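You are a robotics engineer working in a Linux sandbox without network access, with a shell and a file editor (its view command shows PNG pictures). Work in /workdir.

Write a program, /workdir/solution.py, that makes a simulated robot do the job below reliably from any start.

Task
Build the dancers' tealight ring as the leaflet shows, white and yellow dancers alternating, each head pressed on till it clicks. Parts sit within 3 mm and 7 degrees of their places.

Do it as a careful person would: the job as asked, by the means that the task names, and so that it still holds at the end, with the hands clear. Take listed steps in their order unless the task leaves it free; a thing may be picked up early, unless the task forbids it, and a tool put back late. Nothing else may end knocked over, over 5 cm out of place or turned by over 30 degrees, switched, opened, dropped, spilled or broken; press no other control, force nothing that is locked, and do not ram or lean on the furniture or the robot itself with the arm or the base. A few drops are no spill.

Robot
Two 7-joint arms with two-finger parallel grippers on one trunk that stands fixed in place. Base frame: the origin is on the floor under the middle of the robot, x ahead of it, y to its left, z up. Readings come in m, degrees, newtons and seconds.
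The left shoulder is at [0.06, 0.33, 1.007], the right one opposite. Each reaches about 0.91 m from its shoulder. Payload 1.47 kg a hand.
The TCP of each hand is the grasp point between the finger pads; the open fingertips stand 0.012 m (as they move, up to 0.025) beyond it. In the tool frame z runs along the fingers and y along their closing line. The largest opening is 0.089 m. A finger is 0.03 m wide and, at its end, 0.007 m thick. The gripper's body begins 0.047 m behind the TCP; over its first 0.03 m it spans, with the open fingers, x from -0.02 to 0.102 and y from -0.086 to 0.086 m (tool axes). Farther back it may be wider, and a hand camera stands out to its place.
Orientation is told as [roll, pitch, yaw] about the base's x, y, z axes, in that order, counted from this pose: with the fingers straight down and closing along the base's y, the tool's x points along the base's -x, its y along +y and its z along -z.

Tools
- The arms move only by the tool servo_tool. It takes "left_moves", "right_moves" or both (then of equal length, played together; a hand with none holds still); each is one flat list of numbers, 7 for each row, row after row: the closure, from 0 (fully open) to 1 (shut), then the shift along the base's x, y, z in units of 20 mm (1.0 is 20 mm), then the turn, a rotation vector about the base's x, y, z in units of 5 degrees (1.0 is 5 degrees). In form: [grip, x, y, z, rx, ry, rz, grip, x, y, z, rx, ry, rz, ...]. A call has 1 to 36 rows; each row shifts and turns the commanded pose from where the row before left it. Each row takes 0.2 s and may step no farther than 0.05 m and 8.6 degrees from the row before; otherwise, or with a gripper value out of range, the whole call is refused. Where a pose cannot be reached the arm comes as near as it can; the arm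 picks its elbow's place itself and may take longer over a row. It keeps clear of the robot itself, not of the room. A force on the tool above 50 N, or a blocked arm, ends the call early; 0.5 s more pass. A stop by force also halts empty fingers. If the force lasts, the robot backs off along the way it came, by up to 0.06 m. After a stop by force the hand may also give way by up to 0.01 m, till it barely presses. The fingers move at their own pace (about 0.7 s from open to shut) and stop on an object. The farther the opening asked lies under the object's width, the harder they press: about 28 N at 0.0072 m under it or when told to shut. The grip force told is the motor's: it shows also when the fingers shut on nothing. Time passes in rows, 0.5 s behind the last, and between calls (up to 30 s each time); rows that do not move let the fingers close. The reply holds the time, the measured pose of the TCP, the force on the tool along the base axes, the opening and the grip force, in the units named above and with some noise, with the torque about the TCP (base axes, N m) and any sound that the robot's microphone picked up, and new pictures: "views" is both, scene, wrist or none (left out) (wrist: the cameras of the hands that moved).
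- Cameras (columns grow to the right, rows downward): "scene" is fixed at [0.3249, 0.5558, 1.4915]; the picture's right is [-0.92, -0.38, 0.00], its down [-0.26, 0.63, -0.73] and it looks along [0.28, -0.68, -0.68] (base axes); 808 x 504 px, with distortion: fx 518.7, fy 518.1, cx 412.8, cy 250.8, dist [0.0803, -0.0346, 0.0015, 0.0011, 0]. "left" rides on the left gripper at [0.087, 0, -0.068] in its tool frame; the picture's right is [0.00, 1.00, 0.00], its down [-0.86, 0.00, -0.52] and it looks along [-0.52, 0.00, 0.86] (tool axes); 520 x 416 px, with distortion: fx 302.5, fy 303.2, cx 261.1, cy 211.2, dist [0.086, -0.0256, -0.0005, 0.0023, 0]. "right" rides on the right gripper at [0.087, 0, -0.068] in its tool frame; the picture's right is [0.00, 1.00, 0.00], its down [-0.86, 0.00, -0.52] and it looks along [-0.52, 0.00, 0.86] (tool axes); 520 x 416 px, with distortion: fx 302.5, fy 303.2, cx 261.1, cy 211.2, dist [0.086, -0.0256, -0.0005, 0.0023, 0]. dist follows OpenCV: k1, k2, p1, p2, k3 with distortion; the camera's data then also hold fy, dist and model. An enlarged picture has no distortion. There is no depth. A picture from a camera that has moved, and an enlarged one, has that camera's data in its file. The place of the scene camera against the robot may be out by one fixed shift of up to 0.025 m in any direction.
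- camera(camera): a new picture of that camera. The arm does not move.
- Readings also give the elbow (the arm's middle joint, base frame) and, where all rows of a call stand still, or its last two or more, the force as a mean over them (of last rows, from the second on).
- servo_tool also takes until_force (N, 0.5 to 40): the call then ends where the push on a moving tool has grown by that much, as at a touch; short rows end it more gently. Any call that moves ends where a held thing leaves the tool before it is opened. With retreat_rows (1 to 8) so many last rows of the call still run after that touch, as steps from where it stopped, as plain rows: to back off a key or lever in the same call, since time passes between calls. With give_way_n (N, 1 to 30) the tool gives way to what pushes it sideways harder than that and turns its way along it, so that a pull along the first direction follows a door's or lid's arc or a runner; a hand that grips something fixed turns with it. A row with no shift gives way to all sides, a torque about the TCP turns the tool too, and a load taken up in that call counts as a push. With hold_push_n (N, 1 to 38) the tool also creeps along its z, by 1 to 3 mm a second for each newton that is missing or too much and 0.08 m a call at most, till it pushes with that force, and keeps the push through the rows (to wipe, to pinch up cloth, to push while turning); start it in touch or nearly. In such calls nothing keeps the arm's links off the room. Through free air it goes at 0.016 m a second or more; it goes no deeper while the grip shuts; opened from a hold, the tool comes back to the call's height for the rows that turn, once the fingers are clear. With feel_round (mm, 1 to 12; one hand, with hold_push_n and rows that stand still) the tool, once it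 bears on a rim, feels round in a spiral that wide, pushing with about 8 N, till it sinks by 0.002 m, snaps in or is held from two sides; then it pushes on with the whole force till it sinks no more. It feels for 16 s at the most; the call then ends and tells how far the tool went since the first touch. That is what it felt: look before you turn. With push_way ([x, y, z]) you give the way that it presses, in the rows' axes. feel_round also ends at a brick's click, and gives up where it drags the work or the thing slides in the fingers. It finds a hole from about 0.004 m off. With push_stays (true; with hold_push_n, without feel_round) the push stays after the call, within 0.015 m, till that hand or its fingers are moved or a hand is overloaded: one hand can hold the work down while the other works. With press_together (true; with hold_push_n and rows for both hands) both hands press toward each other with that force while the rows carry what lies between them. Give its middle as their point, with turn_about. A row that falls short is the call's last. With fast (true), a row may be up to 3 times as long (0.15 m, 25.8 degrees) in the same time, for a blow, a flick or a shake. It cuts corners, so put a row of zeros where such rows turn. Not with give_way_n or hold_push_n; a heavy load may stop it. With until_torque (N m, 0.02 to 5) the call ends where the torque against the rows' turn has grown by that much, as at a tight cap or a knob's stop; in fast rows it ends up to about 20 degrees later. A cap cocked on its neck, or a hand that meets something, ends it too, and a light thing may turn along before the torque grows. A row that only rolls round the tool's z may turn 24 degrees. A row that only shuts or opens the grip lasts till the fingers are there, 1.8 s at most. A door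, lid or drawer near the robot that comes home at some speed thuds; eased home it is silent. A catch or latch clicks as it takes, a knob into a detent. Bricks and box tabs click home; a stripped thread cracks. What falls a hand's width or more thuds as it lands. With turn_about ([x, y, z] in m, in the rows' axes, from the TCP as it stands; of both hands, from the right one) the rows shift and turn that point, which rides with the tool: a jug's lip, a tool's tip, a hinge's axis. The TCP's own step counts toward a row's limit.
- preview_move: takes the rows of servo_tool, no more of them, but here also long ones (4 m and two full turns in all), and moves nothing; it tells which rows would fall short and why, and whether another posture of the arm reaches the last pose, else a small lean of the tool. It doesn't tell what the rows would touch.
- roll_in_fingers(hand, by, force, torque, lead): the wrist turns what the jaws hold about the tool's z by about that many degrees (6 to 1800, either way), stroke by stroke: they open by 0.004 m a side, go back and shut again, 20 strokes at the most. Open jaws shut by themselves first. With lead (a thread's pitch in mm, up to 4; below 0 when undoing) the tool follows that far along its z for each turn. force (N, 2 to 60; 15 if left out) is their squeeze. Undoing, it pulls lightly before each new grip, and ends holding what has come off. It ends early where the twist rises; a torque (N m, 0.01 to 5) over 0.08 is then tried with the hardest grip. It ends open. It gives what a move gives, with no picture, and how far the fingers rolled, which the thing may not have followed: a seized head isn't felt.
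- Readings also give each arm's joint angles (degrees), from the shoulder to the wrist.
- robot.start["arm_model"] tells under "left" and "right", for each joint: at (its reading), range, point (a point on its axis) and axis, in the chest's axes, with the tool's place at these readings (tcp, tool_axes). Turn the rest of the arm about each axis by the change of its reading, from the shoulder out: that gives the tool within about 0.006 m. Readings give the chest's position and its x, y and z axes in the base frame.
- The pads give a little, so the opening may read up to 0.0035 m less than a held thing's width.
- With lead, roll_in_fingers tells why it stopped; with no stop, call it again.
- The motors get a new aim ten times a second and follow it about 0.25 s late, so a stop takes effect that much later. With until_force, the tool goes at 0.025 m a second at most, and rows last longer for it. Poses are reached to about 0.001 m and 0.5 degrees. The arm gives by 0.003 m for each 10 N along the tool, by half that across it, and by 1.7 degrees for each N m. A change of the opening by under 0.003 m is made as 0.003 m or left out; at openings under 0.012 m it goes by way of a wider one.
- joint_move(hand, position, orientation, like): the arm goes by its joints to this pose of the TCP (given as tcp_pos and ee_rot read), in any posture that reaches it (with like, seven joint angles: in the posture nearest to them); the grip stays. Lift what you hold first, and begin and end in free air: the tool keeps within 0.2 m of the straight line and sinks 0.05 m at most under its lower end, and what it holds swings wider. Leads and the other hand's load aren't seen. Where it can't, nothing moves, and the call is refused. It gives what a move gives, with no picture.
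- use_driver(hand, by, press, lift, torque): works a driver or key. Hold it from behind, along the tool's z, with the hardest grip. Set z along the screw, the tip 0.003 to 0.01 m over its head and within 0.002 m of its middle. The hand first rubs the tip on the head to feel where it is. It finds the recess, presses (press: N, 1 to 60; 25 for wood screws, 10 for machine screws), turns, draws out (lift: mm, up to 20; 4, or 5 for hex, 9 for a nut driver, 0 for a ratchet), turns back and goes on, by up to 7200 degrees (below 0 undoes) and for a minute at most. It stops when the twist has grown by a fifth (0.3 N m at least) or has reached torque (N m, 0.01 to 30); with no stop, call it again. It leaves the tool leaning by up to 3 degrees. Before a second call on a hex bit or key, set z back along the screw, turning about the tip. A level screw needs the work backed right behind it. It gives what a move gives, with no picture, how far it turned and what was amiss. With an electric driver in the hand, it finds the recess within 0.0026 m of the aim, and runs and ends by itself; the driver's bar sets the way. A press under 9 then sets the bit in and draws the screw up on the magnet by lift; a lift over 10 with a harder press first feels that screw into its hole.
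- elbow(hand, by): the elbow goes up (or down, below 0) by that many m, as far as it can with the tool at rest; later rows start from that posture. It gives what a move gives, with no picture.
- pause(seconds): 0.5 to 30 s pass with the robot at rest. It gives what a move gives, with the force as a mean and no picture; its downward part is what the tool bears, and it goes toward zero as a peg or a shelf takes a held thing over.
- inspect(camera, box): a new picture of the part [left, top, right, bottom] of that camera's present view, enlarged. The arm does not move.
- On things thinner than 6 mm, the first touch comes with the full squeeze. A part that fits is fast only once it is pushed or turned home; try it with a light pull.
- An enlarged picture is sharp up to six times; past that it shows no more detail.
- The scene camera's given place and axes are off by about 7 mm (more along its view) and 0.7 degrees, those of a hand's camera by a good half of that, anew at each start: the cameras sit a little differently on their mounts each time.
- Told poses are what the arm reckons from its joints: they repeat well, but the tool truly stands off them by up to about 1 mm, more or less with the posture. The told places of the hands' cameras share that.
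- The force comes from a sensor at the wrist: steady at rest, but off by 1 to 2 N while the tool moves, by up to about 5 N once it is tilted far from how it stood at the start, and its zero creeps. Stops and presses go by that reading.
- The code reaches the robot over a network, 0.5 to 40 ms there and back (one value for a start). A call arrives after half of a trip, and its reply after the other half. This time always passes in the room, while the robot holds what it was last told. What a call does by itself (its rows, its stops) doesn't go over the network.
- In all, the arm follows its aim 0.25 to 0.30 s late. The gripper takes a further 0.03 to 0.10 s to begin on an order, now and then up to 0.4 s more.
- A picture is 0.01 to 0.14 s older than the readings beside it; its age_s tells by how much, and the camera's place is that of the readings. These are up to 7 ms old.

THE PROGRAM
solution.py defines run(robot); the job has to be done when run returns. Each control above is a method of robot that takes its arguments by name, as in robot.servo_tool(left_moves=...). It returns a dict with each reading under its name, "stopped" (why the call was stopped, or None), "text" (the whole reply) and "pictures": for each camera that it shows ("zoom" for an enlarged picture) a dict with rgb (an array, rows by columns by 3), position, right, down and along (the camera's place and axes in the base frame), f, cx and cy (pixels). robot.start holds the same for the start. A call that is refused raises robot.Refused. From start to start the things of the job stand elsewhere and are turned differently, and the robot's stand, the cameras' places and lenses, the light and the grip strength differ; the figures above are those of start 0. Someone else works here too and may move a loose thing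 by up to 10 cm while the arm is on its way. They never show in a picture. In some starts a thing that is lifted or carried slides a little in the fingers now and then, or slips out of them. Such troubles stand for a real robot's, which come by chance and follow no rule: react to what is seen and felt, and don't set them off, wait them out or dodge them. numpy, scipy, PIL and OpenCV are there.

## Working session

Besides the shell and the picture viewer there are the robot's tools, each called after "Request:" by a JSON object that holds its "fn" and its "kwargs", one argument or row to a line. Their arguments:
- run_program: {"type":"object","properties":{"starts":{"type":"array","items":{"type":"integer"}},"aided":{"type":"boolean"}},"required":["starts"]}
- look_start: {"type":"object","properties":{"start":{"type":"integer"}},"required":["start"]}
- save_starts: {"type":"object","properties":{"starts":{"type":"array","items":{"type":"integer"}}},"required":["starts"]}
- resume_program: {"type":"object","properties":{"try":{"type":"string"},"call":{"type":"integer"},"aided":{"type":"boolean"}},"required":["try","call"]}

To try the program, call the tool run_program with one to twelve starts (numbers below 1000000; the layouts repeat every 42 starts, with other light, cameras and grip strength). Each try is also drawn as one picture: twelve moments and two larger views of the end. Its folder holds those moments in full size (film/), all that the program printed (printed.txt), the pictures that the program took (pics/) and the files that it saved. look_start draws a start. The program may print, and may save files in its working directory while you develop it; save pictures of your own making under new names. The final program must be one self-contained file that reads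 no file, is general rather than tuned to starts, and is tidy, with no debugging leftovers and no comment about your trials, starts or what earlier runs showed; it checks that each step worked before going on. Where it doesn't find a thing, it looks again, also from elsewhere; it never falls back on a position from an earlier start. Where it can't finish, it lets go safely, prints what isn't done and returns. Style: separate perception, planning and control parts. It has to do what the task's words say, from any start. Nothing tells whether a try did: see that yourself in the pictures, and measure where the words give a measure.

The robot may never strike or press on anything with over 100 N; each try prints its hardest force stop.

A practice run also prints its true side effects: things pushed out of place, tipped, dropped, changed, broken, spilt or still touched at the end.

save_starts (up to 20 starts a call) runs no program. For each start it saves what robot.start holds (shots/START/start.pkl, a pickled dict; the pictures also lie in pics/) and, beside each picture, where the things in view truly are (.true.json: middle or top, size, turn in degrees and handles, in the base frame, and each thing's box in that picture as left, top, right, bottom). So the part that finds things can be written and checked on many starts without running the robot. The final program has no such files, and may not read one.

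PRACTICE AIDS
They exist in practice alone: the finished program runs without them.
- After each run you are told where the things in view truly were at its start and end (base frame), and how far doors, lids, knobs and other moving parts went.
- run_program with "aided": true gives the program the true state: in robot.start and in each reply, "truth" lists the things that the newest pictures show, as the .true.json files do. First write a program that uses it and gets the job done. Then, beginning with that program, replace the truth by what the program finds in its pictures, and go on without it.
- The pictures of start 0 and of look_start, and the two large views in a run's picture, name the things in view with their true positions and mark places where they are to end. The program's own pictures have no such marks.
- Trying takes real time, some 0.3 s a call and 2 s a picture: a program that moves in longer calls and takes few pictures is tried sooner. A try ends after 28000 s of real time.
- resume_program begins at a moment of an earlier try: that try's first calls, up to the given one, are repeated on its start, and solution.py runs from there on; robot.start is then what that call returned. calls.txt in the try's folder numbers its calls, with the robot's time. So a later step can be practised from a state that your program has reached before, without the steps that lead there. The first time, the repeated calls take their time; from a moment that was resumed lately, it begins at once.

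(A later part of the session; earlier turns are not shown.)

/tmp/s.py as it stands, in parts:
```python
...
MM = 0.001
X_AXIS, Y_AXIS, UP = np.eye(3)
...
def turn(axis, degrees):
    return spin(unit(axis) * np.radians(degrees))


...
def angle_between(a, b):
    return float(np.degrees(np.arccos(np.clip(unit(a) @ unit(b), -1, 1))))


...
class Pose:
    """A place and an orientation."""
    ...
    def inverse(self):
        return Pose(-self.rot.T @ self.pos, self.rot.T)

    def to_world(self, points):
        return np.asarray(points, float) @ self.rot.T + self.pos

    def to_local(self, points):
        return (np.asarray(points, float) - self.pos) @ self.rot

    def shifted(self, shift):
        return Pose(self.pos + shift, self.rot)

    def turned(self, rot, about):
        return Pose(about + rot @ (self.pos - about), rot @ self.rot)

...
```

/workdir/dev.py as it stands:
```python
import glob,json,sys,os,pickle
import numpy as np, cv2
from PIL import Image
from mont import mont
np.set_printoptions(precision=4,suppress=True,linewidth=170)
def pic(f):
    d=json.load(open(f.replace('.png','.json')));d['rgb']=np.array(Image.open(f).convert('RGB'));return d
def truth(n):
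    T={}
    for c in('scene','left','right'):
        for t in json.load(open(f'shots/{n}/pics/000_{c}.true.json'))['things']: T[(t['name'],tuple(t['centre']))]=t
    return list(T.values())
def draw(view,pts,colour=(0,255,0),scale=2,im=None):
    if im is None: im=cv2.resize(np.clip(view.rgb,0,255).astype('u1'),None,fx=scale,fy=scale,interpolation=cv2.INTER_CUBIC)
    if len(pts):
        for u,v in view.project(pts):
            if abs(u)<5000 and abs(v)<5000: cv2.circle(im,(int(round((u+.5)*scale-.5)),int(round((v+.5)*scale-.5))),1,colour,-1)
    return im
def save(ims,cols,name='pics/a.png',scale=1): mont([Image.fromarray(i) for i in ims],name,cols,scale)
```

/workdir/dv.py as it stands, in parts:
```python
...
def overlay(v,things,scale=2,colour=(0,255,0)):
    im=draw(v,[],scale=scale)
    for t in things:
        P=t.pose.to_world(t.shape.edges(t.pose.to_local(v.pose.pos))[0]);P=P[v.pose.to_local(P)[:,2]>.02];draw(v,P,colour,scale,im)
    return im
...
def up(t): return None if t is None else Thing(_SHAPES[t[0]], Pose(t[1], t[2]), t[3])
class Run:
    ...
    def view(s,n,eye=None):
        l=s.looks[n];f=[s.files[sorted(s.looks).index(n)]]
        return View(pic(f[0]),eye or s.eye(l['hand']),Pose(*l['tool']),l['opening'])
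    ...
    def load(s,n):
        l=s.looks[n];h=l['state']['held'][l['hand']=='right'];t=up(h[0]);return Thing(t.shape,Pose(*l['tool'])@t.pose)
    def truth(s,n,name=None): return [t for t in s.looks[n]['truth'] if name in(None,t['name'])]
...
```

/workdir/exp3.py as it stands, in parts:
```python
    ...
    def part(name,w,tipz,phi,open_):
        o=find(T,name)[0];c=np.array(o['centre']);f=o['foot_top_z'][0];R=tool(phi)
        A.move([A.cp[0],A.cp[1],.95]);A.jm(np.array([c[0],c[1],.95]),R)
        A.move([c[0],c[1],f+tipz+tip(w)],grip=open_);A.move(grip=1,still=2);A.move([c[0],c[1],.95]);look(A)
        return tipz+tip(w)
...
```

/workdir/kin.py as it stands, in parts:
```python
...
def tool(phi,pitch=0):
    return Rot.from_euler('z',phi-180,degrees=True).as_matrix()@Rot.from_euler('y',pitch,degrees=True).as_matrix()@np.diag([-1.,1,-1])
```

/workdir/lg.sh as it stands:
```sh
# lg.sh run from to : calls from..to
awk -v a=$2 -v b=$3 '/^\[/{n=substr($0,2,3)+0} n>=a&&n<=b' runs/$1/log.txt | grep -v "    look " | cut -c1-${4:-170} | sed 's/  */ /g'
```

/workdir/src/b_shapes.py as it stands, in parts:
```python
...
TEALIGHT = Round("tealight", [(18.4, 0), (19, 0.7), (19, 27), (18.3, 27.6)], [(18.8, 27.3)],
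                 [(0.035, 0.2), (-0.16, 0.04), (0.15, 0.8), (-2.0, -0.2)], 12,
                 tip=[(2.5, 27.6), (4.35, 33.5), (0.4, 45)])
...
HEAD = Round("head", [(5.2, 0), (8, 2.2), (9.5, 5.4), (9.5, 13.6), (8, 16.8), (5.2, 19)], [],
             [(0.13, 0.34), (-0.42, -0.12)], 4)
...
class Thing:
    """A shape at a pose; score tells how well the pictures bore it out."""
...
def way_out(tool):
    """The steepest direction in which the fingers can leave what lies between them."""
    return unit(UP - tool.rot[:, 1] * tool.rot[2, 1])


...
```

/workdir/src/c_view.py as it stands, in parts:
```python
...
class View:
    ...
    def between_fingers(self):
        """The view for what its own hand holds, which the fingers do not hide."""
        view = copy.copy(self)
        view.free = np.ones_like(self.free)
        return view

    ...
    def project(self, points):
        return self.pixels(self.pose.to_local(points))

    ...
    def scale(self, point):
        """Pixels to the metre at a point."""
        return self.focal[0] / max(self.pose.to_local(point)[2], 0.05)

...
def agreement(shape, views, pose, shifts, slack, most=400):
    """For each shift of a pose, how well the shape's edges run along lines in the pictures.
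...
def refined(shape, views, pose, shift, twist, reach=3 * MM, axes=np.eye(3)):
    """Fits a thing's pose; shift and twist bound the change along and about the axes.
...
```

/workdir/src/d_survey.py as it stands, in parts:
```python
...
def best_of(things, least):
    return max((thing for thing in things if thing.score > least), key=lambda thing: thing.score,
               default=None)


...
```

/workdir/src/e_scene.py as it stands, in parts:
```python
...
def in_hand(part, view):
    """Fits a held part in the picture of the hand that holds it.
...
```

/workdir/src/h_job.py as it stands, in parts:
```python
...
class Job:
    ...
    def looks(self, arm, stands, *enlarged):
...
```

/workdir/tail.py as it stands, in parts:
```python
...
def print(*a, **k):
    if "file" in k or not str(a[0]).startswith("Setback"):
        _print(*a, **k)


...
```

```bash
cd /workdir && cat > t_171.py <<'E'
from dv import *
R=Run('034_start171')
ims=[]
for n in (341,347,349,351,359):
    v=R.view(n)
    th=[]
    if R.looks[n]['state']['held'][1]:
        p=R.load(n); q=in_hand(p,v); th=[q]
        tr=min(R.truth(n,'bead head'),key=lambda t:np.linalg.norm(t['centre']-q.middle))
        print(n,tr, (np.array(tr['centre'])-v.tool.pos)@v.tool.rot*1e3,(q.middle-v.tool.pos)@v.tool.rot*1e3)
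    im=np.asarray(overlay(v,th,scale=1))
    ims.append(im)
cv2.imwrite('pics/a.png',np.hstack([i[...,::-1] for i in ims[:3]]));cv2.imwrite('pics/b.png',np.hstack([i[...,::-1] for i in ims[3:]]))
E
python t_171.py; grep -a "in_hand head" runs/034_start171/log.txt | cut -c1-170
```

```text
347 {'name': 'bead head', 'centre': [0.442, -0.41, 0.874], 'size': [0.019, 0.019, 0.019], 'yaw': 67.0, 'tilt': 1, 'foot_top_z': [0.865, 0.884]} [ 0.7084 -0.9999 14.9983] [-1.5233  0.294  17.3053]
349 {'name': 'bead head', 'centre': [0.665, 0.029, 0.876], 'size': [0.019, 0.019, 0.019], 'yaw': 81.0, 'tilt': 1, 'foot_top_z': [0.866, 0.886]} [ 1.2652 -0.6478 13.4022] [-1.5392  0.7717 17.0207]
351 {'name': 'bead head', 'centre': [0.666, 0.031, 0.863], 'size': [0.019, 0.019, 0.019], 'yaw': 81.0, 'tilt': 1, 'foot_top_z': [0.854, 0.873]} [ 0.6181 -0.5575 13.697 ] [-1.5816  0.6348 16.8421]
[347  450.1] in_hand head [ 0.4397 -0.4111  0.8717] lean 0.1 yaw 174.3 sc 0.85 | err [-2.3 -1.1 -2.3] tilt 1 yaw 67.0 change [-1.8  0.3 -1.1] (0.1s)
[349  453.7] in_hand head [0.6624 0.0273 0.8724] lean 0.2 yaw -173.1 sc 0.80 | err [-2.6 -1.7 -3.6] tilt 1 yaw 81.0 change [ 0.   0.5 -0.3] (0.1s)
[351  455.7] in_hand head [0.664  0.0295 0.8599] lean 0.1 yaw -173.0 sc 0.84 | err [-2.  -1.5 -3.1] tilt 1 yaw 81.0 change [-0.  -0.1 -0.2] (0.1s)
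[448  609.2] in_hand head [ 0.4604 -0.3029  0.8715] lean 0.1 yaw -170.9 sc 0.87 | err [-0.6 -0.9 -1.5] tilt 2 yaw -133.0 change [-0.7  0.5 -0.5] (0.1s)
[450  612.1] in_hand head [0.664  0.0275 0.871 ] lean 0.1 yaw -143.1 sc 0.79 | err [-0.  -1.5 -1. ] tilt 2 yaw -105.0 change [0.3 0.  0.1] (0.1s)
[452  613.3] in_hand head [0.6637 0.0286 0.8605] lean 0.0 yaw -142.6 sc 0.75 | err [ 0.7 -1.4 -1.5] tilt 1 yaw -104.0 change [0.2 0.2 0. ] (0.1s)
[491  666.0] in_hand head [ 0.8485 -0.2588  0.8703] lean 0.0 yaw -165.3 sc 0.89 | err [-0.5 -0.8 -0.7] tilt 1 yaw 119.0 change [ 0.1  0.7 -0. ] (0.1s)
[494  669.3] in_hand head [ 0.6298 -0.4046  0.8697] lean 0.3 yaw 149.8 sc 0.86 | err [-0.2 -0.6 -0.3] tilt 1 yaw 75.0 change [ 0.1 -0.1  0. ] (0.1s)
[516  695.4] in_hand head [ 0.6298 -0.4052  0.8714] lean 0.3 yaw 165.8 sc 0.91 | err [-0.2 -1.2 -0.6] tilt 0 yaw 74.0 change [-0.6  0.7 -0.5] (0.1s)
[518  698.0] in_hand head [0.5678 0.0682 0.8711] lean 0.2 yaw -143.1 sc 0.82 | err [ 0.8 -0.8 -0.9] tilt 0 yaw 125.0 change [-0.4 -0.1 -0.2] (0.0s)
[520  700.0] in_hand head [0.5662 0.0719 0.8616] lean 0.2 yaw -143.1 sc 0.86 | err [ 0.2 -1.1 -0.4] tilt 0 yaw 125.0 change [0.5 0.1 0.2] (0.0s)
[559  755.7] in_hand head [0.7353 0.1806 0.8716] lean 90.0 yaw -96.9 sc 0.88 | err [ 0.3  0.6 -0.4] tilt 91 yaw 127.0 change [-0.4 -0.2 -0.3] (0.1s)
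[561  757.4] in_hand head [ 0.5383 -0.1485  0.8707] lean 90.0 yaw -74.4 sc 0.84 | err [ 0.3 -0.5 -0.3] tilt 91 yaw 88.0 change [-0.  -0.1 -0.1] (0.1s)
[593  802.0] in_hand head [ 0.5402 -0.1479  0.8765] lean 89.8 yaw -1.8 sc 0.80 | err [ 2.2 -0.9  0.5] tilt 90 yaw 89.0 change [-0.4 -0.3 -0.4] (0.1s)
[597  807.9] in_hand head [ 0.5366 -0.1484  0.8768] lean 0.3 yaw 179.6 sc 0.81 | err [-0.4 -0.4 -3.2] tilt 1 yaw -57.0 change [-0.2  0.4 -0.2] (0.1s)
[621  840.9] in_hand head [ 0.5389 -0.1483  0.8713] lean 0.4 yaw -176.2 sc 0.88 | err [-0.1 -0.3 -0.7] tilt 0 yaw -56.0 change [-0.5  0.6 -0.3] (0.1s)
[623  844.2] in_hand head [ 0.5791 -0.0356  0.8708] lean 0.1 yaw 66.9 sc 0.84 | err [ 0.1 -0.6 -0.2] tilt 0 yaw -173.0 change [ 0.1 -0.7  0.1] (0.1s)
[625  845.5] in_hand head [ 0.5798 -0.0354  0.8598] lean 0.2 yaw 66.5 sc 0.83 | err [ 0.8 -0.4 -1.2] tilt 1 yaw -173.0 change [ 0.2 -0.1  0.1] (0.1s)
[656  887.8] in_hand head [ 0.4563 -0.1415  0.8701] lean 0.3 yaw 136.8 sc 0.88 | err [-0.7  0.5 -0.9] tilt 0 yaw -32.0 change [-0.1 -0.  -0.2] (0.1s)
[658  890.0] in_hand head [0.6266 0.076  0.8702] lean 0.1 yaw 172.2 sc 0.82 | err [-1.4 -0.  -0.8] tilt 0 yaw 3.0 change [-0.2  0.3 -0.1] (0.0s)
[660  892.0] in_hand head [0.6269 0.078  0.8607] lean 0.0 yaw 172.2 sc 0.82 | err [-1.1 -1.  -1.3] tilt 0 yaw 3.0 change [0.1 0.2 0. ] (0.1s)
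[691  932.0] in_hand head [ 0.5823 -0.219   0.8703] lean 0.2 yaw -164.3 sc 0.90 | err [ 0.3 -1.  -0.7] tilt 2 yaw -94.0 change [-0.3  0.6 -0.3] (0.1s)
[693  934.2] in_hand head [0.543  0.0109 0.8705] lean 0.3 yaw -142.8 sc 0.86 | err [-0.  -1.1 -0.5] tilt 2 yaw -72.0 change [-0.4 -0.  -0.2] (0.1s)
[695  936.4] in_hand head [0.5424 0.0158 0.8599] lean 0.1 yaw -143.3 sc 0.87 | err [ 0.4 -1.2 -1.1] tilt 2 yaw -73.0 change [0.3 0.  0.1] (0.1s)
[730  982.7] in_hand head [ 0.6405 -0.3155  0.8716] lean 0.0 yaw 176.1 sc 0.87 | err [-1.5 -0.5 -2.4] tilt 1 yaw -18.0 change [-1.9  0.6 -1.2] (0.2s)
[732  985.1] in_hand head [ 0.6408 -0.0286  0.8721] lean 0.1 yaw -83.6 sc 0.80 | err [ 0.8 -2.6 -1.9] tilt 1 yaw 82.0 change [-0.5 -0.5 -0.3] (0.1s)
[734  986.5] in_hand head [ 0.6395 -0.0281  0.8605] lean 0.3 yaw -82.6 sc 0.83 | err [ 0.5 -2.1 -2.5] tilt 1 yaw 83.0 change [-0.2 -0.1 -0.2] (0.1s)Traceback (most recent call last):
  File "/workdir/t_171.py", line 13, in <module>
    cv2.imwrite('pics/a.png',np.hstack([i[...,::-1] for i in ims[:3]]));cv2.imwrite('pics/b.png',np.hstack([i[...,::-1] for i in ims[3:]]))
                             ~~~~~~~~~^^^^^^^^^^^^^^^^^^^^^^^^^^^^^^^^
    return _nx.concatenate(arrs, 1, dtype=dtype, casting=casting)
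           ~~~~~~~~~~~~~~~^^^^^^^^^^^^^^^^^^^^^^^^^^^^^^^^^^^^^^^
ValueError: all the input array dimensions except for the concatenation axis must match exactly, but along dimension 0, the array at index 0 has size 417 and the array at index 2 has size 416
```

```bash
cd /workdir && cat > t_171.py <<'E'
from dv import *
R=Run('034_start171')
ims=[]
for n in (347,351,730,734,516,520):
    v=R.view(n)
    p=R.load(n); q=in_hand(p,v); th=[q]
    c=v.project(q.middle); r=int(v.scale(q.middle)*0.025)
    s=2
    im=np.asarray(overlay(v,th,scale=s)); raw=np.asarray(overlay(v,[],scale=s))
    x,y=(c*s).astype(int); r*=s
    f=lambda im: cv2.resize(np.pad(im,((r,r),(r,r),(0,0)))[y:y+2*r,x:x+2*r],(300,300),interpolation=cv2.INTER_CUBIC)
    ims.append(np.vstack([f(raw),f(im)]))
cv2.imwrite('pics/a.png',np.hstack(ims)[...,::-1])
E
python t_171.py
```

```text
(no output)
```

View /workdir/pics/a.png

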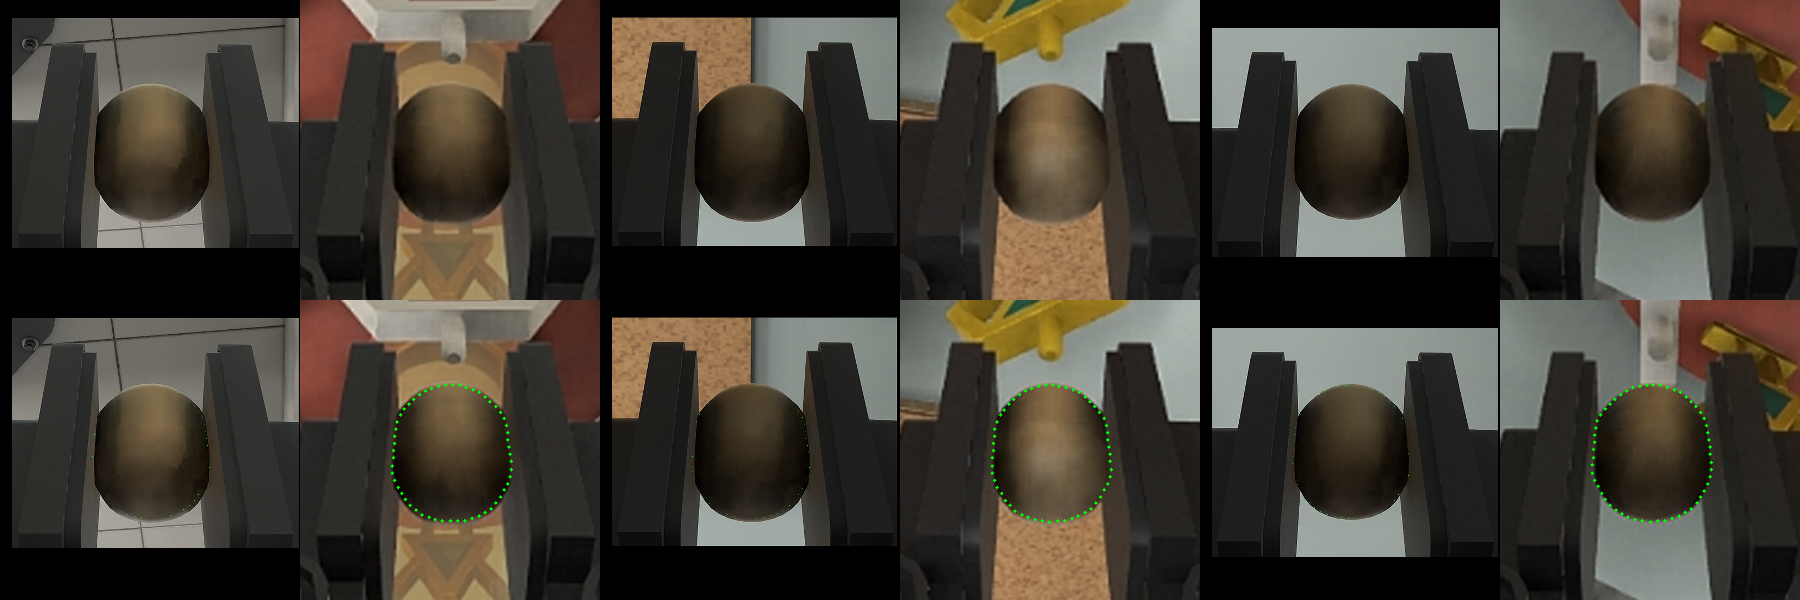

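```bash
cd /workdir && cat > t_slide.py <<'E'
from dv import *
import os,sys
rows=[]
for d in sorted(glob.glob('runs/0[1-3]*')):
    name=os.path.basename(d)
    try: R=Run(name)
    except Exception as e: continue
    prev=None
    for n in sorted(R.looks):
        l=R.looks[n]
        try: h=l['state']['held'][l['hand']=='right']
        except Exception: break
        if l['tag']=='pick' and h and h[0][0]=='head' and l['truth']:
            tool=Pose(*l['tool']); p=R.load(n)
            tr=[t for t in l['truth'] if t['name']=='bead head']
            if not tr: continue
            t=min(tr,key=lambda t:np.linalg.norm(t['centre']-p.middle))
            if np.linalg.norm(t['centre']-p.middle)>0.02: continue
            nxt=[m for m in sorted(R.looks) if m>n][:1]
            h2=nxt and R.looks[nxt[0]]['state']['held'][l['hand']=='right']
            if not h2: continue
            est=up(h2[0]).middle; pri=up(h[0]).middle; tru=tool.to_local(np.array(t['centre']))
            rows.append((name,n,angle_between(tool.axis,-UP),p.lean,*(pri*1e3),*((est-pri)*1e3),*((tru-pri)*1e3),h[1]*1e3,l['opening']*1e3))
pickle.dump(rows,open('slide.pkl','wb'))
A=np.array([r[2:] for r in rows]);print(len(A))
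v=(A[:,0]<5)&(A[:,1]<10)
print(v.sum(),'est',A[v,5:8].mean(0),A[v,5:8].std(0),'true',A[v,8:11].mean(0),A[v,8:11].std(0))
for r in rows:
    if np.hypot(r[7],r[9])>1.2 or abs(r[12])>2.2: print(r[0],r[1],np.round(r[2:],1))
E
python t_slide.py
```

```text
175
138 est [-0.4405  0.1179 -0.3274] [0.4174 0.3337 0.3721] true [ 0.2008 -0.0704 -1.1326] [0.8476 0.4675 0.9517]
015_start0 409 [ 1.   0.9  0.7  0.  18.7 -1.7 -0.2 -1.1 -0.3  0.3 -2.5 18.8 18.8]
015_start1 341 [ 3.5  3.3 -0.6  0.  18.7 -0.5 -0.2 -0.3 -0.7 -0.3 -2.3 18.8 18.8]
015_start1 474 [ 0.4  0.4  0.1 -0.  18.7 -1.5  0.4 -0.8 -1.1 -0.2 -3.3 18.4 18.4]
015_start3 536 [ 1.5  1.5 -0.1  0.  18.6 -0.3  0.1 -0.3  0.   0.8 -2.5 18.9 18.9]
016_start12 384 [ 0.5  0.5 -0.1 -0.  19.1  0.2 -0.4  0.1 -0.7 -0.4 -2.6 18.7 18.7]
016_start12 417 [ 0.1  0.1 -0.9  0.  18.1  0.  -0.3  0.  -1.   0.  -3.2 18.3 18.3]
016_start12 450 [ 0.6  0.6 -0.   0.  18.4 -0.2  0.4 -0.2 -0.  -0.4 -3.3 18.7 18.7]
016_start12 483 [ 0.4  0.4  0.1  0.  19.  -0.  -0.1 -0.  -0.4 -0.  -2.9 18.7 18.7]
016_start6 375 [ 0.3  0.3 -0.3 -0.  18.8 -1.6 -0.2 -0.9  0.2 -0.5 -3.8 18.8 18.8]
016_start6 442 [ 0.4  0.7  0.4 -0.  18.5 -0.7 -0.  -0.4  0.2 -0.3 -2.6 18.4 18.4]
016_start8 486 [  7.7 148.7  -8.2  -0.   21.   -0.4   0.1  -0.2   0.3   0.1  -6.2  20.1  20.1]
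016_start8 511 [60.5 90.4 -8.   0.  19.2  0.1  0.4  0.2  0.2  0.7  2.3 18.8 18.8]
018_start42 345 [ 6.2  6.2 -0.4 -0.  20.8 -1.6  0.2 -1.  -0.5  0.1 -2.9 18.7 18.7]
018_start47 461 [ 4.   3.8  0.1 -0.  21.2 -0.9  0.5 -0.7 -0.6 -0.3 -2.6 18.9 18.9]
018_start57 429 [ 0.5  0.4  0.4 -0.  19.  -1.4 -0.1 -0.9  1.6 -0.  -2.7 18.7 18.7]
018_start58 65 [ 0.7  0.7 -0.5 -0.  18.7 -1.1  0.3 -0.7 -0.3 -0.8 -2.1 18.7 18.7]
018_start58 488 [ 1.   0.8 -0.3  0.  18.6 -1.  -0.1 -0.7 -0.9 -1.1 -1.5 18.7 18.7]
018_start59 361 [ 30.2 179.6   1.5   0.   23.3  -0.5   0.2  -0.3   0.1  -0.9  -3.   18.7  18.7]
018_start61 309 [ 0.9  0.9 -0.3  0.  20.9 -0.5  0.4 -0.4  1.5 -0.3 -2.3 18.7 18.7]
023_start87 770 [ 0.1  0.1  0.   0.  19.2 -1.1 -0.  -0.6 -1.1 -0.1 -1.7 18.7 18.7]
027_start128 602 [ 0.2  0.   0.1  0.  19.2 -1.8  0.6 -0.6  0.3 -0.5 -2.5 18.8 18.8]
034_start171 347 [ 0.1  0.1  0.3 -0.  18.4 -1.8  0.3 -1.1  0.4 -1.  -3.4 19.2 18.7]
034_start171 730 [ 0.1  0.   0.3 -0.  18.5 -1.9  0.6 -1.2 -0.4  0.  -3.5 18.7 18.7]
034_start175 334 [ 0.4  0.   0.6  0.  18.  -1.4  0.  -0.9  0.5 -0.6 -2.1 19.2 19.2]
034_start175 368 [ 0.   0.  -0.6 -0.  18.4  0.1  0.8 -3.6  1.3 -0.3 -4.5 18.9 18.9]
```

```bash
cd /workdir && cat > t_slide2.py <<'E'
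from dv import *
import os,sys
def in_hand2(part, view, sp):
    shape, views, tool = part.shape, [view.between_fingers()], view.tool
    def fitted(swings, slides):
        shifts, rated = np.outer(slides, -way_out(tool) * MM), []
        for swing in swings:
            pose = part.pose.turned(turn(tool.rot[:, 1], swing), tool.to_world(UP * 0.018))
            scores = agreement(shape, views, pose, shifts, 0.6 * MM)
            rated.append(Thing(shape, pose.shifted(shifts[scores.argmax()]), scores.max()))
        return refined(shape, views, best_of(rated, -1).pose, np.array(sp)*MM, (0.1, 0.7, 0.1), reach=2 * MM, axes=tool.rot)
    fits = [(fitted([0], [0]), 0), (fitted([0], np.arange(2, 20, 0.7)), 0.06), (fitted([0], np.arange(-12, -2, 0.7)), 0.15)]
    if shape is not HEAD:
        fits.append((fitted(range(-24, 25, 2), np.arange(-1, 2)), 0.15))
    return max(fits, key=lambda entry: entry[0].score - entry[1])[0]
SPS=[(0.7,0.3,0.5),(0.4,0.3,1.0),(0.25,0.3,1.2),(0.1,0.3,1.5)]
want=sys.argv[1]
tn={'head':'bead head','dancer':'dancer','holder':'brass holder','tealight':'battery tealight','tube':'clear tube shade'}[want]
out=[]
for d in sorted(glob.glob('runs/0[1-3]*')):
    name=os.path.basename(d)
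    try: R=Run(name)
    except Exception as e: continue
    ns=sorted(R.looks)
    for i,n in enumerate(ns):
        l=R.looks[n]
        try: h=l['state']['held'][l['hand']=='right']
        except Exception: break
        if l['tag']=='pick' and h and want in h[0][0] and l['truth'] and [R.looks[m]['tag'] for m in ns[i+1:i+3]]==['insert']*2:
            if want=='dancer' and len(out)>=120: break
            res=[]
            try: vs=[R.view(m) for m in ns[i:i+3]]
            except Exception: continue
            tr=[]
            for m,v in zip(ns[i:i+3],vs):
                ts=R.truth(m,tn)
                if ts:
                    t=min(ts,key=lambda t:np.linalg.norm(t['centre']-R.load(m).middle))
                    if np.linalg.norm(t['centre']-R.load(m).middle)<0.02: tr.append(v.tool.to_local(np.array(t['centre'])))
            if len(tr)<3: continue
            for sp in SPS:
                p=up(h[0])
                for v in vs:
                    q=in_hand2(Thing(p.shape,v.tool@p.pose),v,sp); p=Thing(q.shape,v.tool.inverse()@q.pose)
                c=p.pose.to_world(UP * (0.0225 if p.shape is TEALIGHT else p.shape.height / 2))
                res.append((c-np.mean(tr[1:],axis=0))*1e3)
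            out.append((name,n,angle_between(vs[2].tool.axis,-UP),np.array(res)))
A=np.array([o[3] for o in out]);print(want,len(A))
for k,sp in enumerate(SPS): print(sp,'mean',A[:,k].mean(0),'std',A[:,k].std(0),'max',np.abs(A[:,k]).max(0))
for o in out:
    if np.abs(o[3][:,0]).max()>1.7: print(o[0],o[1],round(o[2]),np.round(o[3][:,0],1),np.round(o[3][:,2],1))
E
(python t_slide2.py head > o1.txt 2>&1 &) ; python t_slide2.py dancer > o2.txt 2>&1; sleep 20; cat o1.txt o2.txt
```

```text
head 154
(0.7, 0.3, 0.5) mean [-0.6421  0.064   0.8771] std [0.9098 0.6086 0.8415] max [3.4319 2.2373 3.8561]
(0.4, 0.3, 1.0) mean [-0.4103  0.0668  0.6479] std [0.8282 0.6089 0.8776] max [3.5857 2.2517 4.0978]
(0.25, 0.3, 1.2) mean [-0.3393  0.0679  0.5785] std [0.8594 0.6102 0.9133] max [3.44   2.2566 4.123 ]
(0.1, 0.3, 1.5) mean [-0.3014  0.0686  0.5393] std [0.8861 0.6105 0.9384] max [3.3789 2.2579 4.1261]
016_start6 336 55 [-1.2 -3.6 -3.4 -3.4] [0.1 2.8 2.7 2.6]
016_start6 375 0 [-1.9 -0.4 -0.1  0.1] [2.5 1.  0.7 0.5]
017_start11 611 0 [-2.3 -2.1 -2.  -2. ] [1.  0.7 0.7 0.7]
018_start42 345 1 [-2.2 -0.9 -0.7 -0.6] [1.7 0.5 0.3 0.2]
018_start42 389 0 [-2.  -1.6 -1.5 -1.4] [0.6 0.3 0.1 0.1]
018_start42 423 0 [1.2 1.3 1.5 1.7] [-0.7 -0.7 -1.  -1.1]
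018_start42 457 0 [-2.  -1.5 -1.4 -1.4] [ 0.2 -0.3 -0.3 -0.4]
018_start44 366 15 [-2.1 -1.9 -2.  -2.1] [0.2 0.1 0.1 0.2]
018_start44 401 0 [-3.  -2.4 -2.3 -2.3] [1.4 0.7 0.7 0.6]
018_start44 475 30 [-1.5 -2.1 -2.2 -2.4] [1.3 1.9 2.  2.1]
018_start57 429 0 [-2.9 -1.7 -1.5 -1.4] [2.  0.8 0.6 0.5]
018_start59 326 0 [-1.3 -1.7 -1.8 -1.9] [1.1 1.4 1.6 1.7]
018_start59 390 30 [ 0.3 -1.3 -1.7 -1.8] [-0.6  0.9  1.2  1.4]
018_start61 309 0 [-1.7 -1.7 -1.8 -1.9] [1.6 1.5 1.6 1.7]
025_start127 580 0 [-2.3 -2.1 -2.  -2. ] [1.  0.8 0.7 0.6]
027_start128 602 0 [-3.2 -1.8 -1.4 -1.2] [ 1.3 -0.1 -0.5 -0.6]
034_start171 347 0 [-2.5 -1.  -0.7 -0.6] [3.3 1.6 1.4 1.3]
034_start171 730 0 [-2.5 -0.6 -0.2  0. ] [ 2.1  0.1 -0.4 -0.6]
034_start175 299 15 [-3.4 -2.  -1.8 -1.7] [1.8 0.4 0.2 0.2]
034_start175 334 1 [-1.8 -0.7 -0.5 -0.4] [ 0.7 -0.2 -0.4 -0.5]
034_start175 436 0 [-1.9 -1.4 -1.3 -1.2] [0.7 0.2 0.1 0. ]
034_start175 470 0 [-1.7 -1.4 -1.3 -1.3] [1.  0.7 0.7 0.6]
dancer 120
(0.7, 0.3, 0.5) mean [ 0.0936 -0.0946 -0.2095] std [0.6029 0.5816 0.6824] max [1.627  1.6867 2.6034]
(0.4, 0.3, 1.0) mean [ 0.0221 -0.0958 -0.1178] std [0.5394 0.5797 0.7156] max [1.5312 1.6882 2.5665]
(0.25, 0.3, 1.2) mean [-0.0328 -0.095  -0.0394] std [0.5715 0.578  0.811 ] max [1.8099 1.6879 2.5551]
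(0.1, 0.3, 1.5) mean [-0.0687 -0.0966 -0.0075] std [0.6179 0.5769 0.9014] max [1.9687 1.6877 2.8661]
017_start16 621 0 [-1.1 -1.5 -1.8 -2. ] [-1.4 -0.7 -0.4 -0.1]
018_start44 169 1 [-0.3 -1.3 -1.7 -2. ] [0.3 1.8 2.5 2.9]
```

```bash
cd /workdir && grep -n "PEGS\|SLOTS\|RECESS\|Seat" src/b_shapes.py | head -20; cat > t_miss.py <<'E'
import re,glob,numpy as np
def vec(s): return np.array([float(x) for x in s.split()])
out=[]
for f in sorted(glob.glob('runs/0[1-3]*/log.txt')):
    L=open(f,errors='ignore').read().splitlines(); tool=None; rel=None; cur=None
    for l in L:
        m=re.search(r'\. (servo|joint) .*-> \[([^\]]*)\] F \[([^\]]*)\]',l)
        if m:
            tool=vec(m[2])
            if 'hold_push_n' in l and rel is not None:
                f_=re.search(r"hold_push_n': (\d+)",l)[1]
                if cur is None: cur=[f.split('/')[1],l[1:4]]; out.append(cur)
                cur.append(f"{f_}{'F' if 'feel' in l else ''}:{(tool[2]+rel-0.8335)*1e3:.1f}"+('*' if 'snap' in l else ''))
            elif cur is not None: cur=None; rel=None
        m=re.search(r'in_hand head \[([^\]]*)\]',l)
        if m: rel=vec(m[1])[2]-tool[2]
        if 'in_hand' in l and 'head' not in l: rel=None
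        if 'TROUBLE the head does not' in l and '!!!!' in l and out: out[-1].append('FAIL')
v=np.array([float(o[2].split(':')[1].rstrip('*')) for o in out if o[2].startswith('3:')])
print(len(v),np.histogram(v,bins=np.arange(-3,14))[0])
for o in out:
    if len(o)>3 or float(o[2].split(':')[1].rstrip('*'))>3.5: print(*o)
E
python t_miss.py
```

```text
145:    RECESS_RADIUS, DEPTH = 23.35 * MM, 10 * MM
153:                             ring(self.RECESS_RADIUS, self.height, 30),
286:Seat = collections.namedtuple("Seat", "shape pose depth base")
287:RECESS = Seat(HOLDER, Pose(UP * 8 * MM), 10 * MM, None)
288:SLOTS = [Seat((WHITE, YELLOW)[k % 2], DISC.slot(k), 10 * MM, None) for k in (0, 2, 4, 1, 3, 5)]
289:PEGS = [Seat(HEAD, slot.pose.shifted(UP * Dancer.SHOULDERS), 11 * MM, slot) for slot in SLOTS]
290:SEATS = [RECESS, Seat(TEALIGHT, Pose(UP * 13 * MM), 19 * MM, RECESS),
291:         Seat(TUBE, Pose(UP * 18 * MM), 14 * MM, RECESS), *SLOTS, *PEGS]
223 [  2   2  30 102  61   3   6   2   2   1   2   1   1   0   3   1]
015_start0 347 3:7.1 10:0.7
015_start0 415 3:3.5 10:0.1
015_start0 450 3:3.5 10:1.1
015_start1 480 3:3.0 10:-0.2
015_start1 537 3:3.7 10:0.2
015_start8 390 3:2.5 10:0.1
016_start8 519 3:11.9 6F:11.4 FAIL
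016_start8 531 3:12.0 6F:11.9 FAIL
016_start8 541 3:11.5 6F:11.3 FAIL
016_start8 659 3:1.6 FAIL
018_start42 351 3:9.6 6F:9.4 FAIL
018_start42 463 3:5.0 10:0.4
018_start52 426 3:4.1 10:0.3
018_start52 462 3:6.2 10:0.4
018_start52 501 3:4.3 10:0.2
018_start52 537 3:5.5 10:0.1
018_start56 313 3:3.1 10:0.2
018_start58 601 3:11.1 6F:10.9 FAIL
026_start23 485 3:3.7 10:-0.2
026_start27 518 3:8.9 6F:8.7 FAIL
034_start171 353 3:7.4 10:3.9 FAIL
```

```bash
cd /workdir && cat > t_miss.py <<'E'
import re,glob,numpy as np
def vec(s): return np.array([float(x) for x in s.split()])
Z={'white dancer':.7905,'yellow dancer':.7905,'holder':.760,'tealight':.7755,'tube':.795}
out=[]
for f in sorted(glob.glob('runs/0[1-3]*/log.txt')):
    if int(f[5:8])<15: continue
    L=open(f,errors='ignore').read().splitlines(); tool=None; rel=None; cur=None
    for l in L:
        m=re.search(r'\. (servo|joint) .*-> \[([^\]]*)\] F \[([^\]]*)\]',l)
        if m:
            tool=vec(m[2])
            if 'hold_push_n' in l and rel is not None:
                f_=re.search(r"hold_push_n': (\d+)",l)[1]
                if cur is None: cur=[f.split('/')[1],l[1:4],name]; out.append(cur)
                cur.append(f"{f_}{'F' if 'feel' in l else ''}:{(tool[2]+rel-Z[name])*1e3:.1f}"+('*' if 'snap' in l else ''))
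            elif cur is not None: cur=None; rel=None
        m=re.search(r'in_hand ([a-z ]*) \[([^\]]*)\]',l)
        if m:
            name=m[1]; rel=vec(m[2])[2]-tool[2] if name in Z else None
        if 'does not' in l and '!!!!' in l and 'head' not in l and out: out[-1].append('FAIL')
for name in Z:
    v=np.array([float(o[3].split(':')[1].rstrip('*')) for o in out if o[2]==name])
    print(name,len(v),np.histogram(v,bins=np.arange(-4,14))[0])
for o in out:
    if len(o)>4 or float(o[3].split(':')[1].rstrip('*'))>3: print(*o)
E
python t_miss.py; bash lg.sh 026_start27 512 522 220
```

```text
white dancer 202 [  0   0   0   0  39 123  11   2   3   3   2   3   2  10   2   0   0]
yellow dancer 161 [ 0  0  0  0 35 94  6  1  2  5  9  0  0  4  0  1  0]
holder 85 [ 0  0  0 15 37  3  2  2  3  3  4 10  4  0  1  0  1]
tealight 77 [ 0  0  0  0  1  0  1 11 30 17  6  4  3  2  0  2  0]
tube 70 [ 0  0  1  1 62  5  0  0  0  1  0  0  0  0  0  0  0]
015_start0 110 tealight 5:8.2
015_start1  68 holder 5:8.3 6F:0.0 FAIL
015_start1 141 tealight 5:6.5
015_start3 122 tealight 5:4.3
015_start8  68 holder 5:6.3 10:-0.1
015_start8 130 tealight 5:4.5
016_start0 109 tealight 5:11.5 FAIL
016_start1 135 tealight 5:5.6 FAIL
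016_start12 119 tealight 5:7.6
016_start17  94 tealight 5:6.7
016_start3 108 tealight 5:5.0
016_start4 118 tealight 5:6.7
016_start5  94 tealight 5:6.4 FAIL
016_start6  94 tealight 5:5.4
016_start6 230 yellow dancer 5:6.4 10:1.1
016_start7  94 tealight 5:5.9 FAIL
016_start8  95 tealight 5:4.7
016_start9 110 tealight 5:5.2
017_start11  68 holder 5:7.4 6F:-0.6
017_start11 137 tealight 5:5.0
017_start11 189 white dancer 5:6.1 10:0.9
017_start11 266 yellow dancer 5:6.5 10:1.2
017_start11 335 yellow dancer 5:6.5 10:1.2
017_start11 387 yellow dancer 5:9.8 6F:1.1
017_start13 233 tealight 5:7.4
017_start13 326 white dancer 5:7.8 10:7.8 FAIL
017_start13 378 white dancer 5:9.5 6F:2.1
017_start14 127 holder 5:7.6 6F:-0.5
017_start14 153 tealight 5:5.4
017_start14 254 white dancer 5:4.2 10:4.1
017_start15 113 holder 5:8.5 6F:-0.1
017_start15 139 tealight 5:3.7
017_start16 110 holder 5:7.3 6F:-0.3
017_start16 182 tealight 5:9.2
017_start17  94 tealight 5:4.4
017_start18 188 tealight 5:3.4
017_start19 153 tealight 5:8.1
018_start42 109 tealight 5:11.2
018_start42 160 white dancer 5:4.7 10:4.6
018_start42 237 yellow dancer 5:3.7 10:3.6
018_start44  96 tealight 5:4.2
018_start47  94 tealight 5:4.8
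018_start52 124 holder 5:6.1 10:-0.7
018_start52 151 tealight 5:8.3
018_start53  94 tealight 5:4.0
018_start53 186 white dancer 5:9.4 6F:0.9
018_start55  94 tealight 5:4.1
018_start55 195 white dancer 5:9.7 6F:1.0
018_start56  83 holder 5:7.1 6F:-0.9
018_start56 109 tealight 5:5.2
018_start57 123 tealight 5:4.3
018_start57 299 yellow dancer 5:5.7 10:0.7
018_start58 170 tealight 5:5.0
018_start59  68 holder 5:3.7 10:-0.2
018_start59  96 tealight 5:4.5
018_start60  70 holder 5:4.6 10:-0.8
018_start60  97 tealight 5:5.3
018_start60 274 yellow dancer 5:5.1 10:1.3
018_start61 109 tealight 5:7.2
018_start61 211 white dancer 5:5.4 10:1.0
021_start53 418 white dancer 5:10.3 6F:-1.4
023_start100 194 tealight 5:5.7
023_start84  84 holder 5:7.6 6F:-0.6
023_start84 134 tealight 5:4.9
023_start84 202 tube 5:5.8 10:0.7
023_start85 190 tealight 5:5.0
023_start86  70 holder 5:7.4 6F:-0.5
023_start86  97 tealight 5:4.4
023_start87 244 tealight 5:5.1
023_start88  93 holder 5:7.6 6F:-0.1
023_start88 162 tealight 5:4.5
023_start89 112 holder 5:6.9 10:-0.3
023_start89 138 tealight 5:4.3
023_start90  94 tealight 5:5.0
023_start91 136 tealight 5:4.2
023_start91 261 white dancer 5:7.4 10:1.2
023_start91 287 white dancer 5:3.9 10:1.6
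023_start91 313 white dancer 5:7.2 10:1.0
023_start92  95 tealight 5:4.2
023_start92 226 holder 5:10.6 6F:5.0 10:3.1 FAIL
023_start92 282 holder 5:12.4 6F:6.2 10:4.2
023_start92 508 holder 5:5.4 10:5.3 FAIL
023_start93  84 holder 5:8.2 6F:-0.2
023_start93 110 tealight 5:3.9
023_start94 247 tealight 5:4.3
025_start102 152 tealight 5:3.5
025_start102 436 yellow dancer 5:6.3 10:1.1
025_start102 463 yellow dancer 5:9.9 6F:1.1
025_start103 119 holder 5:2.8 10:-0.3
025_start103 205 tealight 5:6.5
025_start126 139 holder 5:4.6 10:1.6
025_start126 188 tealight 5:4.4
025_start126 677 yellow dancer 5:9.4 6F:1.0
025_start127 195 tealight 5:4.4
025_start128 549 yellow dancer 5:6.4 10:0.8
025_start129  83 holder 5:3.4 10:-0.3
025_start129 153 tealight 5:3.9
025_start130 170 tealight 5:4.3
025_start130 246 white dancer 5:9.0 6F:0.5
025_start131 271 holder 5:5.5 10:-0.3
025_start131 298 tealight 5:5.8
025_start132  94 tealight 5:5.2
025_start133 175 tealight 5:9.7
025_start133 269 white dancer 5:9.8 6F:1.0
025_start133 295 white dancer 5:5.8 10:0.9
025_start134  96 tealight 5:4.7
026_start20  83 holder 5:5.6 10:-0.0
026_start20 109 tealight 5:7.7
026_start21  69 holder 5:4.1 10:-0.6
026_start21  96 tealight 5:4.3
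026_start22  94 tealight 5:3.7
026_start22 271 yellow dancer 5:6.7 10:1.4
026_start23  69 holder 5:8.3 6F:-0.1
026_start23 279 yellow dancer 5:-45.2 5:-44.5 5:-49.1 5:-56.9 5:-56.7 5:-56.6 5:-56.6 5:-56.9 5:-56.5
026_start24  69 holder 5:7.8 6F:-0.3
026_start24  95 tealight 5:4.9
026_start24 149 white dancer 5:9.4 6F:0.6
026_start24 279 yellow dancer 5:14.3 6F:11.3 FAIL
026_start24 289 yellow dancer 5:11.9 6F:8.1 FAIL
026_start25  94 tealight 5:5.5
026_start26 110 tealight 5:4.7
026_start27 140 tealight 5:4.7
026_start28  94 tealight 5:3.5
026_start28 171 white dancer 5:8.7 6F:-0.2
026_start28 197 white dancer 5:9.5 6F:0.9
026_start28 275 yellow dancer 5:9.5 6F:0.5
026_start29 159 tealight 5:4.6
027_start101  69 holder 5:7.9 6F:-0.2
027_start101 251 white dancer 5:-38.2 5:-41.6 5:-45.4 5:-49.1 5:-56.8 5:-56.5 5:-56.6 5:-56.7 5:-56.7 5:-56.9 5:-57.0 5:-59.2
027_start101 450 yellow dancer 5:-33.5 5:-34.5 5:-35.6 5:-43.3 5:-53.4 5:-53.4 5:-53.5 5:-53.5 5:-59.6 5:-61.6 5:-61.5 5:-61.3
027_start101 600 yellow dancer 5:4.1 10:1.7
027_start101 699 yellow dancer 5:6.9 10:0.7
027_start103 118 holder 5:6.1 10:0.0
027_start103 204 tealight 5:6.9
027_start103 421 white dancer 5:10.2 6F:1.7
027_start103 664 white dancer 5:-56.5 5:-56.6 5:-56.4 5:-56.5 5:-56.4
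027_start103 719 white dancer 5:9.7 6F:1.3
027_start103 820 yellow dancer 5:5.0 10:1.6
027_start128 187 tealight 5:4.2
027_start129 201 tealight 5:3.6
027_start129 491 yellow dancer 5:-37.2 5:-42.7 5:-44.8 5:-54.4
027_start129 599 yellow dancer 5:4.1 10:0.8
027_start129 626 yellow dancer 5:6.6 10:1.1
027_start130 190 tealight 5:3.6
027_start130 241 white dancer 5:8.6 6F:-0.3
027_start131 195 holder 5:7.7 6F:-0.4
027_start131 222 tealight 5:3.9
027_start133 141 tealight 5:4.5
027_start133 268 white dancer 5:4.9 10:-0.7
027_start133 294 white dancer 5:6.2 10:0.7
027_start133 320 white dancer 5:5.2 10:1.0
027_start133 347 yellow dancer 5:6.2 10:1.1
027_start133 373 yellow dancer 5:5.3 10:1.4
027_start133 496 yellow dancer 5:5.1 10:1.2
027_start134  95 tealight 5:4.7
027_start134 253 white dancer 5:9.4 6F:0.7
034_start171 114 tealight 5:3.8
034_start171 215 white dancer 5:9.5 6F:1.0
034_start175 102 tealight 5:4.3
[512 660.0] in_hand head [ 0.6892 -0.4635 0.8701] lean 0.1 yaw 163.8 sc 0.90 change [-0.2 -0.4 -0.3] (0.1s)
[513 661.8] . joint r -> [ 0.6296 -0.0171 0.8887] F [-0.4 0.2 -0.2] w 0.0182 
[514 661.8] in_hand head [ 0.6289 -0.0173 0.8713] lean 0.3 yaw -149.0 sc 0.87 change [-0.6 0.2 -0.5] (0.0s)
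[514 661.8] follow_disc disc [0.5987 0.0342 0.749 ] lean 0.0 yaw 1.0 sc 0.65 (0.2s)
[514 661.8] seen_at_seat yellow dancer [ 0.6301 -0.0187 0.7915] lean 0.1 yaw 31.3 sc 0.60 (0.0s)
[515 663.1] . servo r 2r g1.00 d[ 2.7 -2.7 -21.6] -> [ 0.631 -0.0199 0.8774] F [-0.6 0.3 -0.2] w 0.0182 
[516 663.1] in_hand head [ 0.6301 -0.0203 0.8603] lean 0.2 yaw -149.1 sc 0.86 change [-0.2 0.1 -0.3] (0.0s)
[516 663.1] follow_disc disc [0.5988 0.0344 0.749 ] lean 0.0 yaw 0.9 sc 0.67 (0.2s)
[516 663.1] seen_at_seat yellow dancer [ 0.6301 -0.0186 0.7915] lean 0.1 yaw 31.1 sc 0.67 (0.0s)
[517 664.7] . servo r 2r g1.00 d[ 0. 3.6 -26.6] {'until_force': 8} -> [ 0.6313 -0.0178 0.8646] F [-0.5 0.4 -0.2] w 0.0182 
[518 667.8] . servo r 13r g1.00 d[0. 0. 0.] {'hold_push_n': 3} -> [ 0.632 -0.0178 0.8595] F [-0.7 0.3 2.6] w 0.0182 
[519 684.7] . servo r 2r g1.00 d[0. 0. 0.] {'hold_push_n': 6, 'feel_round': 4} -> [ 0.6325 -0.0173 0.8593] F [-0.7 -0.2 6.2] w 0.0182 
[519 684.7] !!!! TROUBLE the head does not go in @ fill/_insert2/insert
[519 684.7] ==== STEP filled 14 real 1093
[520 685.9] . servo r 3r g1.00 d[ 0. 0. 42.5] -> [ 0.6315 -0.0179 0.8826] F [-0.6 0.4 -0.3] w 0.0182 
[521 687.3] . joint r -> [0.5786 0.0326 1.0376] F [-0.2 0.5 -0.5] w 0.0182 
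[522 687.3] find_disc disc [0.598 0.0346 0.749 ] lean 0.0 yaw 1.0 sc 0.59 ; leaflet [0.7568 0.0072 0.8699] lean 0.0 yaw 5.8 sc 0.83 (0.2s)
[522 687.3] ==== STEP filled 14 real 1099
```

```bash
cd /workdir && (python t_slide2.py holder > o1.txt 2>&1 &) ; python t_slide2.py tube > o2.txt 2>&1; python t_slide2.py tealight >> o2.txt 2>&1; cat o1.txt o2.txt | cut -c1-150
```

```text
holder 78
(0.7, 0.3, 0.5) mean [-0.2106  0.1563  0.2027] std [0.8144 0.6418 1.054 ] max [1.9888 1.7556 4.5742]
(0.4, 0.3, 1.0) mean [-0.1944  0.1588  0.181 ] std [0.7777 0.6369 1.0665] max [2.2109 1.7587 4.6705]
(0.25, 0.3, 1.2) mean [-0.2072  0.1608  0.195 ] std [0.8296 0.635  1.0824] max [2.7991 1.7491 4.7726]
(0.1, 0.3, 1.5) mean [-0.2129  0.1596  0.2058] std [0.9086 0.636  1.1176] max [3.3294 1.7454 4.8301]
018_start44 63 0 [-1.9 -1.8 -1.9 -2. ] [0.1 0.  0.1 0.3]
023_start86 63 0 [-2.  -2.2 -2.8 -3.3] [0.8 1.1 1.7 2.2]
023_start92 276 1 [-1.9 -1.8 -1.7 -1.6] [-4.6 -4.7 -4.8 -4.8]
025_start103 112 0 [-1.7 -1.7 -1.9 -2.1] [-0.  -0.1  0.1  0.3]
025_start128 63 0 [-1.6 -1.5 -1.6 -1.8] [-0.1 -0.2 -0.   0.1]
tube 63
(0.7, 0.3, 0.5) mean [-0.1483  0.1613  0.2833] std [0.6059 0.7438 0.8545] max [1.3338 1.8639 3.9685]
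(0.4, 0.3, 1.0) mean [-0.1701  0.161   0.302 ] std [0.6101 0.7434 0.8613] max [1.9259 1.8536 4.1231]
(0.25, 0.3, 1.2) mean [-0.2434  0.1613  0.3729] std [0.6542 0.7443 0.9037] max [2.5743 1.8568 4.5193]
(0.1, 0.3, 1.5) mean [-0.319   0.1588  0.4419] std [0.7417 0.746  0.9723] max [3.1259 1.8575 4.9054]
017_start18 207 2 [-1.3 -1.9 -2.6 -3.1] [0.3 0.8 1.2 1.3]
tealight 70
(0.7, 0.3, 0.5) mean [-0.194   0.0649  0.0215] std [0.7425 0.757  0.8206] max [1.7401 2.499  3.2362]
(0.4, 0.3, 1.0) mean [-0.2033  0.066   0.0351] std [0.6885 0.7585 0.8967] max [1.8813 2.5176 3.2223]
(0.25, 0.3, 1.2) mean [-0.2063  0.0642  0.0378] std [0.7478 0.7583 0.9263] max [2.16   2.5156 3.0937]
(0.1, 0.3, 1.5) mean [-0.2003  0.0681  0.0363] std [0.8256 0.7582 0.973 ] max [2.4271 2.5188 2.9599]
018_start61 103 16 [-1.7 -1.9 -2.2 -2.4] [0.1 0.2 0.5 0.8]
023_start84 127 1 [-1.2 -1.3 -1.6 -1.8] [0.  0.2 0.5 0.7]
025_start128 188 0 [-1.7 -1.6 -1.8 -1.9] [0.7 0.6 0.8 0.9]
```

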